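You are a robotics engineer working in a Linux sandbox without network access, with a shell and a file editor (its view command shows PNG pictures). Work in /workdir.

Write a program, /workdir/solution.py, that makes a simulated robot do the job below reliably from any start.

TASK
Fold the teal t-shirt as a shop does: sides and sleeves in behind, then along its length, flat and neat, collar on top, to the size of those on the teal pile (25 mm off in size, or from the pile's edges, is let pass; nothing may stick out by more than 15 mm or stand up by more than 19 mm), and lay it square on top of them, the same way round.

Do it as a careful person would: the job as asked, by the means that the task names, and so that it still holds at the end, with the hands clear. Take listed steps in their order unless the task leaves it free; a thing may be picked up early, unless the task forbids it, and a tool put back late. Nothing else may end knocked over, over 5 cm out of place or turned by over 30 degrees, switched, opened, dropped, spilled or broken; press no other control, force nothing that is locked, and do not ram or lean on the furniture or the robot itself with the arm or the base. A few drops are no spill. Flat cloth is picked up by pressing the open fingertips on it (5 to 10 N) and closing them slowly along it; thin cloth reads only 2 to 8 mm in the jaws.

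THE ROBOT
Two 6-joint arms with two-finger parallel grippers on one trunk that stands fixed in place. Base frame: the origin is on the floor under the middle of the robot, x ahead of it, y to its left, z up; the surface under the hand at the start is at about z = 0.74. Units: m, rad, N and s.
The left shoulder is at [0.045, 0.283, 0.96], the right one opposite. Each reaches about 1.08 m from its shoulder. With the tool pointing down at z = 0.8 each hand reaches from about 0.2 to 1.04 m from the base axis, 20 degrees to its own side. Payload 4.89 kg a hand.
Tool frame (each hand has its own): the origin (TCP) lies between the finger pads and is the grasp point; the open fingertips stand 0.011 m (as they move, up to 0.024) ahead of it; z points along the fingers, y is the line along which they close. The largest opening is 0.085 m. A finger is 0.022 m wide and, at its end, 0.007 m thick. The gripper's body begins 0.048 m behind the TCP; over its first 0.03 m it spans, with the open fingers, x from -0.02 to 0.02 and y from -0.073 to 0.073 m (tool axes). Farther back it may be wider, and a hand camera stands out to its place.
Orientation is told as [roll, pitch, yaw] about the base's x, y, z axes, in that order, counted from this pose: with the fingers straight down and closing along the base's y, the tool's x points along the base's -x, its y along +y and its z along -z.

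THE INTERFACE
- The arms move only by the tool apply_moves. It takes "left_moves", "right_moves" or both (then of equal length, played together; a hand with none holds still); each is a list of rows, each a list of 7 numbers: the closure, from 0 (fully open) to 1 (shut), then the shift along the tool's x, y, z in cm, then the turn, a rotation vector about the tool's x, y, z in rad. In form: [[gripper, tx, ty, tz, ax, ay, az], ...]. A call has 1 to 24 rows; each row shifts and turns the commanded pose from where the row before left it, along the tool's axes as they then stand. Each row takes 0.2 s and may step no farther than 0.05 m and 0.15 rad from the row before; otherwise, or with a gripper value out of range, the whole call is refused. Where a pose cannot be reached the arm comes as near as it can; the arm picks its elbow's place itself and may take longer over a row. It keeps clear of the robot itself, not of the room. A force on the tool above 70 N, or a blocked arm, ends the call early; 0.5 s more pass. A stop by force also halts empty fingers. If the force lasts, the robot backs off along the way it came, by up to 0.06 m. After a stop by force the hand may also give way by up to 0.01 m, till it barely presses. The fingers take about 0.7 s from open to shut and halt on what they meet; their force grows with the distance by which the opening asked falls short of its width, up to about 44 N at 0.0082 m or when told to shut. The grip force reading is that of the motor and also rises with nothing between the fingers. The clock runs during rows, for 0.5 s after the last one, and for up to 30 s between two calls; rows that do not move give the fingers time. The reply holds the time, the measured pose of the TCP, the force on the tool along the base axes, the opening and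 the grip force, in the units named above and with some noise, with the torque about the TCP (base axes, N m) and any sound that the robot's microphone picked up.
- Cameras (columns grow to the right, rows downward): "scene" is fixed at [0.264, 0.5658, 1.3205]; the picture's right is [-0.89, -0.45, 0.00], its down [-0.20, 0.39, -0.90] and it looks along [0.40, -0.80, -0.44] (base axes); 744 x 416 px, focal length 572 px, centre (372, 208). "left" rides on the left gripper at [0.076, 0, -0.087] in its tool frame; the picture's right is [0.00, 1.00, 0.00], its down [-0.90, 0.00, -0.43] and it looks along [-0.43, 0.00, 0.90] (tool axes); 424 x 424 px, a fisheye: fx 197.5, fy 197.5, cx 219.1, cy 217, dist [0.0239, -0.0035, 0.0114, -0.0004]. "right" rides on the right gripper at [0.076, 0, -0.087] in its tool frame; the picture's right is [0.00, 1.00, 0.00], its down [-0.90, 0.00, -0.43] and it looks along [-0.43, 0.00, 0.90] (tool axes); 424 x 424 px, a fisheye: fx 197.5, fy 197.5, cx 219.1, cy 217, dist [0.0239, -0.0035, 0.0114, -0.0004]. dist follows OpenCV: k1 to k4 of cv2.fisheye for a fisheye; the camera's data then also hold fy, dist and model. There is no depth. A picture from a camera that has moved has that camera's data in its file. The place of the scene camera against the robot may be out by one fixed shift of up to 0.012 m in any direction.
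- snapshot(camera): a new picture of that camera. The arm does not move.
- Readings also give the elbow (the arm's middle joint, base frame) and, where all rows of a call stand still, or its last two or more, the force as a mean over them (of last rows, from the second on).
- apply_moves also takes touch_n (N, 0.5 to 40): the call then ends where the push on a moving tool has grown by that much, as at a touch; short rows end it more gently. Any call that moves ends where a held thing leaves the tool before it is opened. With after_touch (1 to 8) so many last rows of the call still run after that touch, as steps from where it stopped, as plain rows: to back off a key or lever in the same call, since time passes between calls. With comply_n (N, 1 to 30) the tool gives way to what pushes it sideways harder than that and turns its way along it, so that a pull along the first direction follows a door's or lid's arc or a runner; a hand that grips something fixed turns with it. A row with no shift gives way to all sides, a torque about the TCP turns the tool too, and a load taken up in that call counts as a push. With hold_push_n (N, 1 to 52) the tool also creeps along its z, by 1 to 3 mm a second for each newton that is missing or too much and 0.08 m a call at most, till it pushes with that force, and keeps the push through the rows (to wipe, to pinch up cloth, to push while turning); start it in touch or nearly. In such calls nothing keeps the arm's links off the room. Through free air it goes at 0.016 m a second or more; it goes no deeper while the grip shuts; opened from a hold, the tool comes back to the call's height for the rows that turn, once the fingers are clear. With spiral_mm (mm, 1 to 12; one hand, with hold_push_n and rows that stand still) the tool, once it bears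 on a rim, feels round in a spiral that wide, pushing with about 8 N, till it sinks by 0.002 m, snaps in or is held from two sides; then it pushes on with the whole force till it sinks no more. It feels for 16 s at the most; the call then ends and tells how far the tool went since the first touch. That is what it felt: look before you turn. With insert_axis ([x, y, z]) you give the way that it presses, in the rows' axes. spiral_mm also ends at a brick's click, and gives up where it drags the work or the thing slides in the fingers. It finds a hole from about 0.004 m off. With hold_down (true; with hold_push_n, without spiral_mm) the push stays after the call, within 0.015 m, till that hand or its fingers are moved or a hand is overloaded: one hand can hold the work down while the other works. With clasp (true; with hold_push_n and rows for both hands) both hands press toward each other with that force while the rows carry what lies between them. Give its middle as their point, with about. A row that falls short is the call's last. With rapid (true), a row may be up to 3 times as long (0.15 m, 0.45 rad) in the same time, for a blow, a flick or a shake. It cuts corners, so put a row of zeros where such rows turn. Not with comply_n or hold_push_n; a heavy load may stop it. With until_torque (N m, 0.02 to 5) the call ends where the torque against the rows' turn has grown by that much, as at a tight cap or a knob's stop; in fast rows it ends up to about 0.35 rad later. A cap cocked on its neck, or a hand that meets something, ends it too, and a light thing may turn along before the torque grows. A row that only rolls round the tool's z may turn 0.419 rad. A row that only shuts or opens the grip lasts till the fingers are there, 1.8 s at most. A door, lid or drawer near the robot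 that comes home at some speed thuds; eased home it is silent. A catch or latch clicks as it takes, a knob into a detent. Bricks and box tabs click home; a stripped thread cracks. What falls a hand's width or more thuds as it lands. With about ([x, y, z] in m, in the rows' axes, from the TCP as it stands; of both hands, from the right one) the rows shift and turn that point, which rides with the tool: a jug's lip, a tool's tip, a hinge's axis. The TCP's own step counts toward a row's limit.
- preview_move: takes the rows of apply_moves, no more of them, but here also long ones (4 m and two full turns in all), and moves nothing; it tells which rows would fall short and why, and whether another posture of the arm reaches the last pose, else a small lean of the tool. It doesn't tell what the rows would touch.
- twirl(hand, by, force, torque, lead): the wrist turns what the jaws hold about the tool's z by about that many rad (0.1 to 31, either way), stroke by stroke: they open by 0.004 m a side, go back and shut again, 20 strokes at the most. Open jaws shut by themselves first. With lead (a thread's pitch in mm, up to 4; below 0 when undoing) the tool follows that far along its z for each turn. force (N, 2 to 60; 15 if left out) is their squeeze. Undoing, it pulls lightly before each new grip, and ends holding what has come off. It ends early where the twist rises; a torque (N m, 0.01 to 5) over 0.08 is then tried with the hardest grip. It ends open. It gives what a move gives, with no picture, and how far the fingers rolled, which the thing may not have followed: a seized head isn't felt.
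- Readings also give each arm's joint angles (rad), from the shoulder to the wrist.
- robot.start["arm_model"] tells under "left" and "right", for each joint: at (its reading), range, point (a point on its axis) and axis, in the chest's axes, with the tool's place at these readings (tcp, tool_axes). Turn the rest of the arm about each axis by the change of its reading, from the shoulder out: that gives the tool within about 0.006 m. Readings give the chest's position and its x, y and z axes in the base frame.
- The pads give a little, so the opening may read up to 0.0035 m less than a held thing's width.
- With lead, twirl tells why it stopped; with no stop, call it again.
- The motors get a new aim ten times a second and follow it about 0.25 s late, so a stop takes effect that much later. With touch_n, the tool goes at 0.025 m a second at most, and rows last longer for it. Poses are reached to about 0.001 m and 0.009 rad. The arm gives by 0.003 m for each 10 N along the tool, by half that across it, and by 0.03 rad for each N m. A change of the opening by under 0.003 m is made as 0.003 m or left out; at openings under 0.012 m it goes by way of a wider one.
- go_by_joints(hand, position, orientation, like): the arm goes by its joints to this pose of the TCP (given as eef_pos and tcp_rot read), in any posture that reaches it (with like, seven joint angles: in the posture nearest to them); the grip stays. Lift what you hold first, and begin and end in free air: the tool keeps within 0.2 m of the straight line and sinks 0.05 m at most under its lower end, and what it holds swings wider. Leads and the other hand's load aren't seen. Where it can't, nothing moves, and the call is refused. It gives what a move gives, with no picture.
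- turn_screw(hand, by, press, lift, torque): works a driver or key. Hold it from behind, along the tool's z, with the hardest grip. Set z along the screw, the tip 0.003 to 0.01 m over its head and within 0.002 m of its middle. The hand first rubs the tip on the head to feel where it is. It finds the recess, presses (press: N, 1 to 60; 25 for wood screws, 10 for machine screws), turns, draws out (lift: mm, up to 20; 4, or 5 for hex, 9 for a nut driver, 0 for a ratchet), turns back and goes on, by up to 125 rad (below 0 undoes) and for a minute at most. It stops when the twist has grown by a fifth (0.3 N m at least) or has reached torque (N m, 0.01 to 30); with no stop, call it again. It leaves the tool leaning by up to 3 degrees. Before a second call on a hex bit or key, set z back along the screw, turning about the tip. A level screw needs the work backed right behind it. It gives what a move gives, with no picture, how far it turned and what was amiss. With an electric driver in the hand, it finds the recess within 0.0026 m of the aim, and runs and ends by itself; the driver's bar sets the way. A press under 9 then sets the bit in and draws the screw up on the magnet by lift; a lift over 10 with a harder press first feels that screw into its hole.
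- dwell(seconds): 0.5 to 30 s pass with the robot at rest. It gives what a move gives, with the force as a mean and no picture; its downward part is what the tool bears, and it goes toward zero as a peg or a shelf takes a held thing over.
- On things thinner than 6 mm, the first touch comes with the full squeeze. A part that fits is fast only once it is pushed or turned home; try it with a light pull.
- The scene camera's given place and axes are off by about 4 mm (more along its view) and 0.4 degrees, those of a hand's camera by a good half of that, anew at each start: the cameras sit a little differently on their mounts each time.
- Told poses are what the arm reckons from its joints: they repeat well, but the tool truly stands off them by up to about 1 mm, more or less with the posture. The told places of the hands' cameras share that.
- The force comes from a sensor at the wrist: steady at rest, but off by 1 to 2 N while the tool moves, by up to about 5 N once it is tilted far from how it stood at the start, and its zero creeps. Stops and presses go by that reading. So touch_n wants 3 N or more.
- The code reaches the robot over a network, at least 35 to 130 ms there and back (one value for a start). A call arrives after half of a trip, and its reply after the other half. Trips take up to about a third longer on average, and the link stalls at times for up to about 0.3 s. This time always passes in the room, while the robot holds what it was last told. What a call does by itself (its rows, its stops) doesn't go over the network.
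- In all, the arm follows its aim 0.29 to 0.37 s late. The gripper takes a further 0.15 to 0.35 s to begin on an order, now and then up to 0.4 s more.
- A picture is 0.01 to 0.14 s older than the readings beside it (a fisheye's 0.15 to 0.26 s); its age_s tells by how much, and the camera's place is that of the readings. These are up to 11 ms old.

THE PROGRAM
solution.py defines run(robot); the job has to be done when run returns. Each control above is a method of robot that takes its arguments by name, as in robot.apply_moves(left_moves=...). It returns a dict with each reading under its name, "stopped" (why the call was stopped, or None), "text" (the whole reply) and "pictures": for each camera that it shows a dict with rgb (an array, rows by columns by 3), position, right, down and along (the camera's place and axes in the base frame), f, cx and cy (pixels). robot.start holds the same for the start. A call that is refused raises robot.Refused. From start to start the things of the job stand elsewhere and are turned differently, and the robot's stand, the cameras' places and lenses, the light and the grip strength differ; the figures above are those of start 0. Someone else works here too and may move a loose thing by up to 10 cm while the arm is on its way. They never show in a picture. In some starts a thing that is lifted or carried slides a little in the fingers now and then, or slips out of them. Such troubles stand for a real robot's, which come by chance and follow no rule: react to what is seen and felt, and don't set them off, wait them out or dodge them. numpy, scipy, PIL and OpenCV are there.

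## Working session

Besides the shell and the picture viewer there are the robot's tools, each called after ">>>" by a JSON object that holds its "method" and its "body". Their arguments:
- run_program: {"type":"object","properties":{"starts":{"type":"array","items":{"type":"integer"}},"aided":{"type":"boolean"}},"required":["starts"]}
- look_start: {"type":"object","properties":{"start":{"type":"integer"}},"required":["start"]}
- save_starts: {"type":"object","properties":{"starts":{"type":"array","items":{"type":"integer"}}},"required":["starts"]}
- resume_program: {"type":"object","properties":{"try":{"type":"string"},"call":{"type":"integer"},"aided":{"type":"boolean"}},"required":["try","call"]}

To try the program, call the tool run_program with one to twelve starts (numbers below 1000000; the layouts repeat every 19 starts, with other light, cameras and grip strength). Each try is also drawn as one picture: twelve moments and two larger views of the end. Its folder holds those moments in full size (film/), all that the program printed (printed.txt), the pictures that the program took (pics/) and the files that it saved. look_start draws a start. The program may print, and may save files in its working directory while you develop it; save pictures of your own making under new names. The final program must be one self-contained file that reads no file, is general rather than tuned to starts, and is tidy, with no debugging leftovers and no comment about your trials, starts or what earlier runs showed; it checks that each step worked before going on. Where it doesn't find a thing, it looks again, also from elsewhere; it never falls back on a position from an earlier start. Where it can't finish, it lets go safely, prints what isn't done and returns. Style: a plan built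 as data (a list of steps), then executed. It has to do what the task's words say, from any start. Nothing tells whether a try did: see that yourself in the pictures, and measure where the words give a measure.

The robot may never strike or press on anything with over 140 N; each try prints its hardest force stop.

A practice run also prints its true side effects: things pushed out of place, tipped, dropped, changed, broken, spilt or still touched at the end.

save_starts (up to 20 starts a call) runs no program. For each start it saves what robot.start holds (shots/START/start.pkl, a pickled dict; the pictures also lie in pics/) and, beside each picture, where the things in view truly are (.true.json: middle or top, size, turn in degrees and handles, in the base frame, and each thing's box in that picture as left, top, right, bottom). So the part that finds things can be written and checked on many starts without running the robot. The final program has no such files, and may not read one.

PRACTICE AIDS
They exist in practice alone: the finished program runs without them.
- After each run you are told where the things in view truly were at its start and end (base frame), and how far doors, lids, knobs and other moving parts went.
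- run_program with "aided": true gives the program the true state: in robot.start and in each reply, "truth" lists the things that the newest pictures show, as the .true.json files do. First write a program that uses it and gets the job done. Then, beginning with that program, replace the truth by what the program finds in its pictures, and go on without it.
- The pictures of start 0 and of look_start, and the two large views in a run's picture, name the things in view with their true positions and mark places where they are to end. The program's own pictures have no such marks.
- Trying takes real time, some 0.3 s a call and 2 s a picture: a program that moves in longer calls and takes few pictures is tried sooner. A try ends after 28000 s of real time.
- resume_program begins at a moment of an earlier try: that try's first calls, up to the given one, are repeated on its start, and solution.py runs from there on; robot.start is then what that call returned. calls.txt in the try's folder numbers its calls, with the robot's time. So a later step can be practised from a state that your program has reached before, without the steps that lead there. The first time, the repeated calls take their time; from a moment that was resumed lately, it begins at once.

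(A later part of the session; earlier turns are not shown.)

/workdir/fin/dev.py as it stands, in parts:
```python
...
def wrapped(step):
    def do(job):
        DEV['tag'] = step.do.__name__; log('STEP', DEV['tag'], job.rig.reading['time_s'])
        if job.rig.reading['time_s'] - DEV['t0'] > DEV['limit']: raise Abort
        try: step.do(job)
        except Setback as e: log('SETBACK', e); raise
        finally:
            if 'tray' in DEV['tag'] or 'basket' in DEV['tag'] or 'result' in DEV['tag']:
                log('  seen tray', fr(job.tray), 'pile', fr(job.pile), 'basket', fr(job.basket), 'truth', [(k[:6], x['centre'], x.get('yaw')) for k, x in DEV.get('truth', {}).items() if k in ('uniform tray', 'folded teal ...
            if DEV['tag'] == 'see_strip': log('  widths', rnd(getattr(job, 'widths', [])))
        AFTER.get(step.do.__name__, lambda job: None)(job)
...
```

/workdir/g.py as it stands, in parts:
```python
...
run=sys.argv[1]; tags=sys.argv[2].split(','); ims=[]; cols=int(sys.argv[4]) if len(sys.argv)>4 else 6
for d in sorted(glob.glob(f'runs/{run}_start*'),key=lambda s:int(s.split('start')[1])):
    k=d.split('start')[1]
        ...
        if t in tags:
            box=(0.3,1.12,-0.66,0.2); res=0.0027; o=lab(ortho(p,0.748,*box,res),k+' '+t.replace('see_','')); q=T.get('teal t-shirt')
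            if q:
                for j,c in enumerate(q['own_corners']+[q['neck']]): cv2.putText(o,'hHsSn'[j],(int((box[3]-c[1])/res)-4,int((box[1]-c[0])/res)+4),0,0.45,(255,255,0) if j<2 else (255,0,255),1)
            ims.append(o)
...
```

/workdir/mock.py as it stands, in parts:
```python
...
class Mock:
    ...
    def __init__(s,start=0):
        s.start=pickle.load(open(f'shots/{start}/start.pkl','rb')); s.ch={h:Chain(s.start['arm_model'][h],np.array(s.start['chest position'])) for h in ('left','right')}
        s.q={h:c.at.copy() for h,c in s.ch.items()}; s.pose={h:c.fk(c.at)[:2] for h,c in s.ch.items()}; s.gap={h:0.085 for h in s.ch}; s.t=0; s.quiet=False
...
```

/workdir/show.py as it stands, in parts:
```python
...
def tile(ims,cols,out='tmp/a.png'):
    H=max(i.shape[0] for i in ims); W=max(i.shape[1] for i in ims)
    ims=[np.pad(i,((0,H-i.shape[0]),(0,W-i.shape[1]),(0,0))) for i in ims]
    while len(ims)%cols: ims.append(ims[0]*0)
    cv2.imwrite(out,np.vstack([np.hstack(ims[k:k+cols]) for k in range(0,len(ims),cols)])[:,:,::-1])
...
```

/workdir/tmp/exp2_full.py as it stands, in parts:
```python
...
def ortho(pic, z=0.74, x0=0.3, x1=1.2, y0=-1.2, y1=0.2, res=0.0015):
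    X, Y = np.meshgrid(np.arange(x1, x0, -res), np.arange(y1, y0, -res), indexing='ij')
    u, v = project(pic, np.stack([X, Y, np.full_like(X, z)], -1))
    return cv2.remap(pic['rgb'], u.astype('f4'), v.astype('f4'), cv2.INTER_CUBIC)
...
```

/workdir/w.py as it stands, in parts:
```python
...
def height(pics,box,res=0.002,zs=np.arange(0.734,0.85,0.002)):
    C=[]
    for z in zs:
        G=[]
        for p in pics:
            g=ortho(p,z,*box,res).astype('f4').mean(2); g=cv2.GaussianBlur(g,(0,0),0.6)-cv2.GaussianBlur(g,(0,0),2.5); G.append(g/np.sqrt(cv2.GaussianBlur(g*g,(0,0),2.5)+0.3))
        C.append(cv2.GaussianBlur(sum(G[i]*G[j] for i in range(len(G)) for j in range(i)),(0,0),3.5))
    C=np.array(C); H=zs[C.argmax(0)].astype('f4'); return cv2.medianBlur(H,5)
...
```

View /workdir/tmp/a.png

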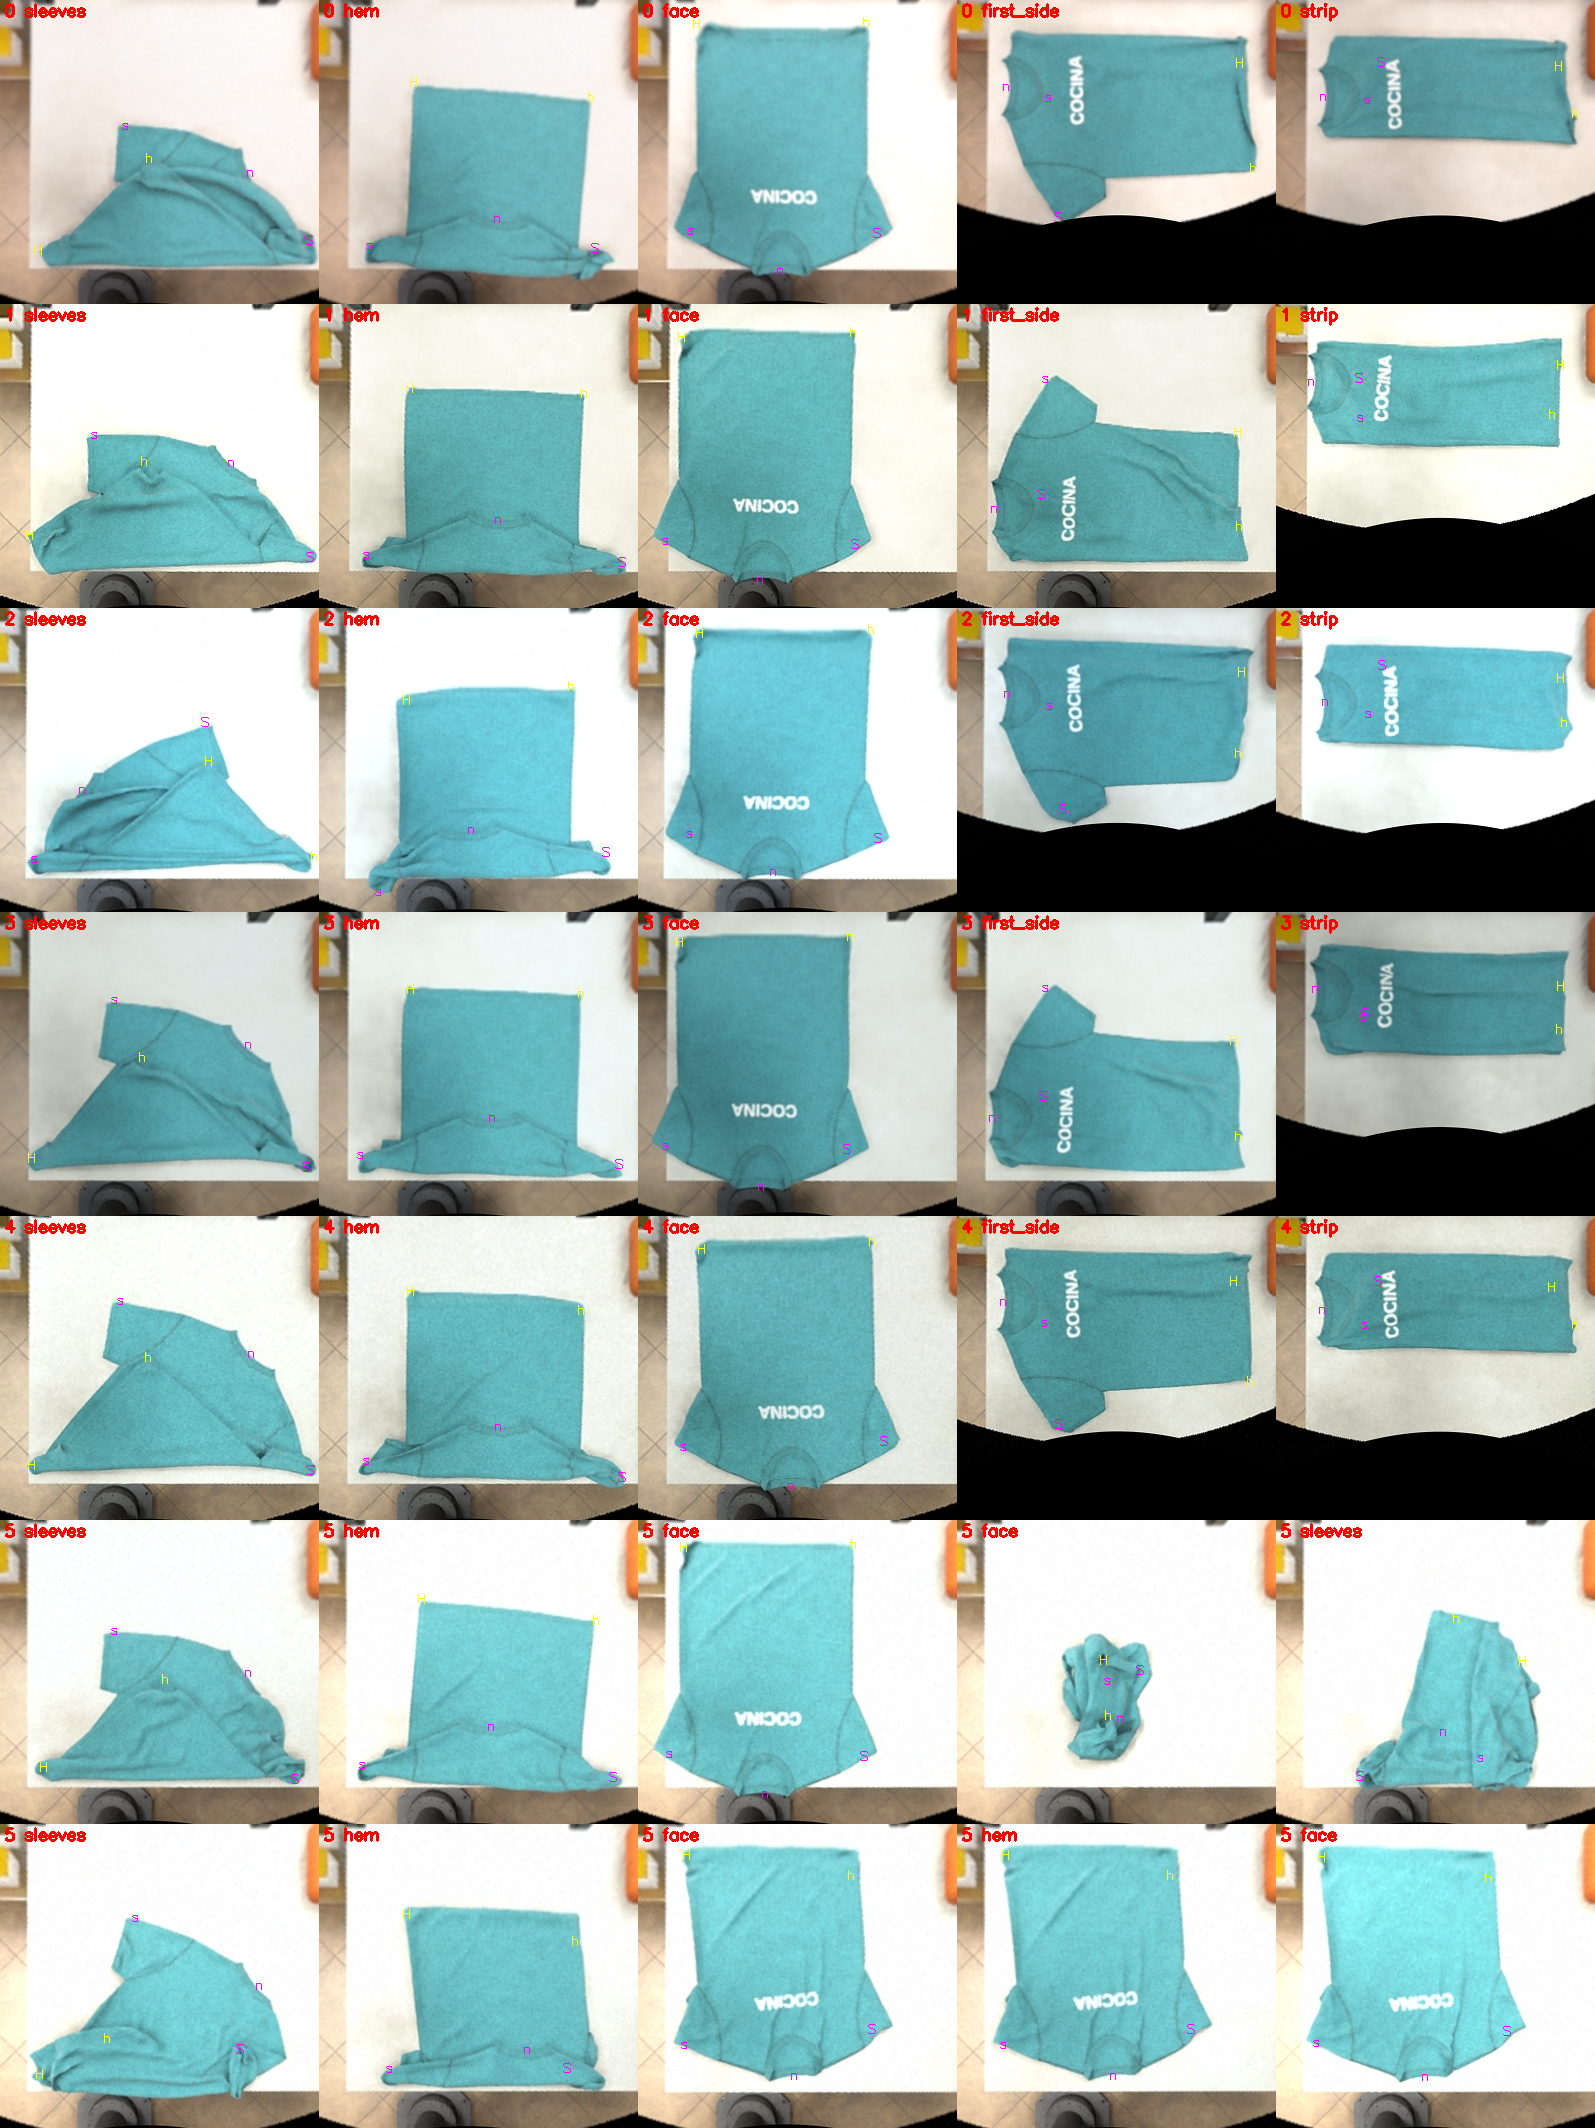

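```bash
cd /workdir; cat > h.py <<'E'
"""h.py RUN tags [starts]: ortho + height maps"""
import sys,glob; from w import *
run=sys.argv[1]; ims=[]
for d in sorted(glob.glob(f'runs/{run}_start*'),key=lambda s:int(s.split('start')[1])):
    k=d.split('start')[1]
    if len(sys.argv)>3 and sys.argv[3]!='.' and k not in sys.argv[3].split(','): continue
    for tag in sys.argv[2].split(','):
        S=get(d[5:],'st_'+tag)
        for i in range(0,len(S)-2,3):
            pics=[p for p,_ in S[i:i+3]]; T=S[i+1][1]; q=T.get('teal t-shirt')
            strip=tag.startswith('strip'); z0=0.74 if strip else 0.783; res=0.0013
            c=np.array(pics[1]['position'][:2])
            box=(0.68,1.08,-0.62,0.15) if strip else (c[0]-0.26,c[0]+0.26,c[1]-0.24,c[1]+0.24)
            if strip: res=0.002
            H=height(pics,box,res,np.arange(0.734,0.80 if strip else 0.87,0.002)); o=ortho(pics[1],z0+(0.01 if strip else 0.015),*box,res); f=o.astype(int)
            m=cv2.morphologyEx((f[...,0]<0.8*f[...,1]).astype('u1'),cv2.MORPH_CLOSE,np.ones((15,15)))>0
            cm=cv2.applyColorMap(np.clip((H-z0)/0.06*255,0,255).astype('u1'),cv2.COLORMAP_JET)[:,:,::-1]*m[...,None]
            e=cv2.erode(m.astype('u1'),np.ones((21,21)))>0
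            cm=lab(cm,'0-60 med %.0f p95 %.0f'%tuple(1000*(np.percentile(H[e],[50,95])-z0))); o=lab(o,k+' '+tag+(' top %.0f'%(1000*(q['top_z']-z0)) if q else ''))
            px=lambda c:(int((box[3]-c[1])/res),int((box[1]-c[0])/res))
            if q:
                for j,c in enumerate(q['own_corners']+[q['neck']]): cv2.putText(o,'hHsSn'[j],(px(c)[0]-4,px(c)[1]+4),0,0.45,(255,255,0) if j<2 else (255,0,255),1)
            P=T.get('folded teal t-shirt')
            if P and not strip:
                a=np.radians(P['yaw']+90); R=np.array([[np.cos(a),np.sin(a)],[-np.sin(a),np.cos(a)]]); B=np.array([px(np.array(P['centre'][:2])+np.array(s)*(0.186,0.143)@R) for s in ((1,1),(1,-1),(-1,-1),(-1,1))])
                for im in (o,cm): cv2.polylines(im,[B],True,(255,0,0),1)
            ims+=[o,cm]
tile(ims,4)
E
python3 h.py 023 done; cp tmp/a.png tmp/c.png; python3 h.py 023 strip; for k in 0 2 4; do sed -n '/STEP fetch_tray/,/STEP return_tray/p' runs/023_start$k/log.txt | cut -c1-260 | grep -v "SNAP st_"; done
```

```text
[1230] STEP fetch_tray 150.1
[1233] 152.5 dt 2.4 ('l', [0.5, 0.4, 1.09], [0.1, 0.2, -0.1], 0.0853) ('r', [0.612, -0.858, 1.12], [0.3, 0.1, -0.5], 0.0853) 
[1235]   SNAP fetch_tray right [[0.813, -0.607, 0.746], [0.941, -0.561, 0.742], [0.851, -0.046, 0.741], [0.951, -0.082, 0.744]] [0.86, 0.075, 0.742] 0.768
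[1238] 154.6 dt 2.1 ('r', [0.51, -1.042, 0.793], [0.3, 0.5, 0.3], 0.0853) 
[1242] 157.3 dt 2.7 ('r', [0.51, -1.042, 0.743], [0.0, 0.1, -0.2], 0.0853) 
[1255] 162.8 dt 5.5 ('r', [0.512, -0.229, 0.743], [1.6, -7.0, -1.8], 0.0853) 
[1258] 164.1 dt 1.3 ('r', [0.512, -0.241, 0.893], [0.3, 0.7, -0.1], 0.0853) 
[1260] 166.0 dt 1.9 ('l', [0.5, 0.4, 1.09], [0.2, 0.0, -0.1], 0.0853) ('r', [0.611, -0.06, 1.12], [0.0, 0.2, -0.4], 0.0853) 
[1262]   SNAP fetch_tray right [[0.813, -0.607, 0.746], [0.941, -0.561, 0.742], [0.851, -0.046, 0.741], [0.951, -0.082, 0.744]] [0.86, 0.075, 0.742] 0.768
[1262]   seen tray [0.519, -0.065, -0.015] pile [0.519, -0.065, 0.0] basket [1.011, -0.78, -1.58] truth [('folded', [0.525, -0.061, 0.773], -91.0), ('unifor', [0.524, -0.061, 0.745], -91.0)]
[1262] STEP fold_onto_pile 166.0
[1370] 174.2 dt 8.2 ('l', [0.778, -0.279, 0.744], [-0.3, -0.1, 6.8], 0.0043) ('r', [0.988, -0.283, 0.742], [-0.4, -0.1, 7.3], 0.0076) 
[1469] 179.2 dt 5.0 ('l', [0.925, 0.042, 1.14], [-0.7, -0.7, -1.3], 0.0041) ('r', [0.925, -0.172, 1.14], [1.1, 1.6, -0.8], 0.0073) 
[1578] 184.6 dt 5.4 ('l', [0.353, 0.042, 0.805], [1.4, -0.7, 0.6], 0.0035) ('r', [0.353, -0.172, 0.805], [1.1, 0.3, 0.2], 0.0073) 
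[1600] 185.9 dt 1.3 ('l', [0.353, 0.042, 0.805], [0.7, -0.6, 0.0], 0.0248) ('r', [0.353, -0.172, 0.805], [0.5, 0.2, -0.2], 0.0251) 
[1617] 187.0 dt 1.1 ('l', [0.353, 0.042, 0.865], [0.2, -0.1, -0.5], 0.0248) ('r', [0.353, -0.172, 0.865], [0.6, 0.6, -0.2], 0.0251) 
[1617] STEP see_result 187.0
[1623] 189.2 dt 2.2 ('l', [0.5, 0.4, 1.09], [0.0, 0.1, -0.4], 0.0853) ('r', [0.619, -0.065, 1.12], [0.7, 0.5, -0.4], 0.0853) 
[1624]   SNAP see_result right [[0.648, 0.082, 0.787], [0.616, -0.162, 0.798], [0.62, -0.095, 0.789], [0.637, 0.033, 0.789]] [0.69, -0.02, 0.786] 0.821
[1624]   seen tray [0.517, -0.083, -0.028] pile [0.509, -0.077, -0.058] basket [1.011, -0.78, -1.58] truth [('folded', [0.525, -0.061, 0.773], -91.0), ('unifor', [0.524, -0.061, 0.745], -91.0)]
[1627] 190.9 dt 1.7 ('l', [0.5, 0.4, 1.09], [0.2, 0.0, -0.1], 0.0853) ('r', [0.539, -0.157, 1.08], [0.6, 0.7, -0.2], 0.0853) 
[1630] 192.3 dt 1.4 ('l', [0.5, 0.4, 1.09], [0.3, 0.0, 0.1], 0.0853) ('r', [0.599, -0.077, 1.08], [0.4, 0.3, -0.5], 0.0853) 
[1633] 193.7 dt 1.4 ('l', [0.5, 0.4, 1.09], [-0.4, 0.1, -0.1], 0.0853) ('r', [0.539, 0.003, 1.08], [0.5, 0.3, 0.1], 0.0853) 
[1635] STEP return_tray 193.7
[1240] STEP fetch_tray 153.7
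[1243] 156.2 dt 2.5 ('l', [0.5, 0.4, 1.09], [-0.1, 0.4, -0.3], 0.0853) ('r', [0.613, -0.851, 1.12], [0.2, -0.3, 0.1], 0.0853) 
[1245]   SNAP fetch_tray right [[0.811, -0.575, 0.756], [0.929, -0.566, 0.741], [0.836, -0.05, 0.741], [0.965, -0.084, 0.744]] [0.868, 0.07, 0.742] 0.779
[1247] 158.6 dt 2.4 ('r', [0.512, -1.035, 0.793], [0.0, -0.2, -0.3], 0.0853) 
[1251] 161.3 dt 2.7 ('r', [0.512, -1.035, 0.743], [0.2, -0.6, 0.8], 0.0853) 
[1263] 166.8 dt 5.5 ('r', [0.517, -0.228, 0.743], [0.4, -10.0, 3.9], 0.0853) 
[1266] 168.1 dt 1.3 ('r', [0.517, -0.24, 0.893], [0.5, 0.0, -0.1], 0.0853) 
[1269] 170.0 dt 1.9 ('l', [0.5, 0.4, 1.09], [-0.2, 0.2, 0.1], 0.0853) ('r', [0.617, -0.06, 1.12], [0.5, -0.1, -0.3], 0.0853) 
[1271]   SNAP fetch_tray right [[0.811, -0.575, 0.756], [0.929, -0.566, 0.741], [0.836, -0.05, 0.741], [0.965, -0.084, 0.744]] [0.868, 0.07, 0.742] 0.779
[1271]   seen tray [0.521, -0.059, -0.02] pile [0.519, -0.057, -0.01] basket [1.018, -0.781, -1.581] truth [('folded', [0.527, -0.061, 0.773], -90.0), ('unifor', [0.525, -0.064, 0.745], -91.0)]
[1271] STEP fold_onto_pile 170.0
[1342] 175.5 dt 5.5 ('l', [0.78, -0.262, 0.744], [0.1, 1.0, 1.9], 0.0032) ('r', [0.986, -0.27, 0.742], [-0.6, -0.1, 10.9], 0.0068) 
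[1432] 179.6 dt 4.1 ('l', [0.806, 0.045, 1.14], [-0.5, -0.8, -0.8], 0.0032) ('r', [0.804, -0.165, 1.14], [0.9, 0.2, -1.1], 0.006) 
[1534] 184.1 dt 4.5 ('l', [0.354, 0.05, 0.805], [0.6, -0.3, 0.1], 0.0032) ('r', [0.352, -0.161, 0.805], [0.9, 0.5, 0.5], 0.006) 
[1562] 185.6 dt 1.5 ('l', [0.354, 0.05, 0.805], [0.1, 0.0, 0.0], 0.0252) ('r', [0.352, -0.161, 0.805], [0.0, 0.1, 0.3], 0.0252) 
[1579] 186.7 dt 1.1 ('l', [0.354, 0.05, 0.865], [-0.4, 0.3, -0.4], 0.0252) ('r', [0.352, -0.161, 0.865], [0.6, 0.2, -0.1], 0.0252) 
[1579] STEP see_result 186.7
[1583] 188.8 dt 2.1 ('l', [0.5, 0.4, 1.09], [-0.1, 0.2, -0.1], 0.0853) ('r', [0.621, -0.059, 1.12], [0.5, 0.8, 0.4], 0.0853) 
[1585]   SNAP see_result right [[0.656, 0.108, 0.742], [0.64, -0.13, 0.791], [0.569, -0.081, 0.797], [0.579, 0.147, 0.755]] [0.672, -0.03, 0.785] 0.822
[1585]   seen tray [0.52, -0.063, -0.003] pile [0.508, -0.057, -0.038] basket [1.018, -0.781, -1.581] truth [('folded', [0.527, -0.061, 0.773], -90.0), ('unifor', [0.525, -0.064, 0.745], -91.0)]
[1586] 190.3 dt 1.5 ('l', [0.5, 0.4, 1.09], [-0.3, -0.7, 0.5], 0.0853) ('r', [0.538, -0.137, 1.08], [0.5, -0.3, 0.0], 0.0853) 
[1590] 191.7 dt 1.4 ('l', [0.5, 0.4, 1.09], [0.4, 0.2, -0.1], 0.0853) ('r', [0.598, -0.057, 1.08], [0.6, 0.4, 0.5], 0.0853) 
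[1593] 193.2 dt 1.5 ('l', [0.5, 0.4, 1.09], [-0.4, 0.1, -0.1], 0.0853) ('r', [0.538, 0.023, 1.08], [0.0, 0.1, 0.3], 0.0853) 
[1594] STEP return_tray 193.2
[1307] STEP fetch_tray 161.3
[1310] 163.8 dt 2.5 ('l', [0.5, 0.4, 1.09], [-0.3, -0.3, 0.6], 0.0851) ('r', [0.613, -0.845, 1.12], [0.5, -0.3, 0.1], 0.0851) 
[1312]   SNAP fetch_tray right [[0.827, -0.605, 0.743], [0.927, -0.542, 0.741], [0.826, -0.039, 0.742], [0.943, -0.075, 0.753]] [0.867, 0.078, 0.742] 0.768
[1315] 165.9 dt 2.1 ('r', [0.51, -1.029, 0.793], [-0.1, 0.3, 0.7], 0.0851) 
[1319] 168.7 dt 2.8 ('r', [0.51, -1.029, 0.743], [-0.1, -0.2, 0.9], 0.0851) 
[1333] 174.5 dt 5.8 ('r', [0.527, -0.229, 0.743], [-0.4, -9.4, 3.2], 0.0851) 
[1335] 176.0 dt 1.5 ('r', [0.527, -0.241, 0.893], [-0.1, -0.1, 0.2], 0.0851) 
[1338] 178.0 dt 2.0 ('l', [0.5, 0.4, 1.09], [-0.7, -0.6, 0.4], 0.0851) ('r', [0.631, -0.06, 1.12], [0.0, 0.1, 0.4], 0.0851) 
[1339]   SNAP fetch_tray right [[0.827, -0.605, 0.743], [0.927, -0.542, 0.741], [0.826, -0.039, 0.742], [0.943, -0.075, 0.753]] [0.867, 0.078, 0.742] 0.768
[1340]   seen tray [0.531, -0.065, 0.005] pile [0.531, -0.063, 0.02] basket [1.012, -0.783, -1.571] truth [('folded', [0.533, -0.06, 0.773], -89.0), ('unifor', [0.531, -0.063, 0.745], -90.0)]
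[1340] STEP fold_onto_pile 178.0
[1340]   preview refused
[1413] 183.5 dt 5.5 ('l', [0.814, -0.268, 0.745], [-1.1, -0.8, 5.1], 0.0048) ('r', [0.968, -0.27, 0.741], [-0.2, -1.2, 7.9], 0.0048) 
[1517] 188.3 dt 4.8 ('l', [0.935, 0.025, 1.14], [-1.1, -0.1, 1.0], 0.0035) ('r', [0.938, -0.134, 1.14], [1.1, -0.3, 0.0], 0.0048) 
[1612] 192.9 dt 4.6 ('l', [0.363, 0.013, 0.805], [0.4, -0.3, 2.0], 0.0035) ('r', [0.366, -0.145, 0.805], [1.3, 0.4, 0.4], 0.0044) 
[1638] 194.2 dt 1.3 ('l', [0.363, 0.013, 0.805], [0.3, -0.8, 1.2], 0.0255) ('r', [0.366, -0.145, 0.805], [0.2, -0.2, 0.9], 0.0244) 
[1657] 195.4 dt 1.2 ('l', [0.363, 0.013, 0.865], [-0.5, -0.4, 1.3], 0.0255) ('r', [0.366, -0.145, 0.865], [-0.2, 0.2, 0.3], 0.0244) 
[1657] STEP see_result 195.4
[1661] 197.5 dt 2.1 ('l', [0.5, 0.4, 1.09], [0.0, -0.6, 0.2], 0.0851) ('r', [0.631, -0.065, 1.12], [0.1, -0.1, 0.5], 0.0851) 
[1663]   SNAP see_result right [[0.67, 0.091, 0.783], [0.631, -0.094, 0.798], [0.621, -0.061, 0.791], [0.603, 0.015, 0.791]] [0.692, -0.024, 0.785] 0.834
[1663]   seen tray [0.532, -0.064, -0.016] pile [0.522, -0.044, 0.104] basket [1.012, -0.783, -1.571] truth [('folded', [0.533, -0.06, 0.773], -89.0), ('unifor', [0.531, -0.063, 0.745], -90.0)]
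[1666] 199.1 dt 1.6 ('l', [0.5, 0.4, 1.09], [-0.6, -0.7, 1.0], 0.0851) ('r', [0.552, -0.124, 1.08], [0.1, 0.3, 0.8], 0.0851) 
[1672] 200.6 dt 1.5 ('l', [0.5, 0.4, 1.09], [-0.2, 0.4, 0.8], 0.0851) ('r', [0.612, -0.044, 1.08], [0.2, -0.2, 0.3], 0.0851) 
[1676] 202.0 dt 1.4 ('l', [0.5, 0.4, 1.09], [0.1, -0.4, 0.4], 0.0851) ('r', [0.552, 0.036, 1.08], [0.3, -0.3, 0.6], 0.0851) 
[1677] STEP return_tray 202.0
```

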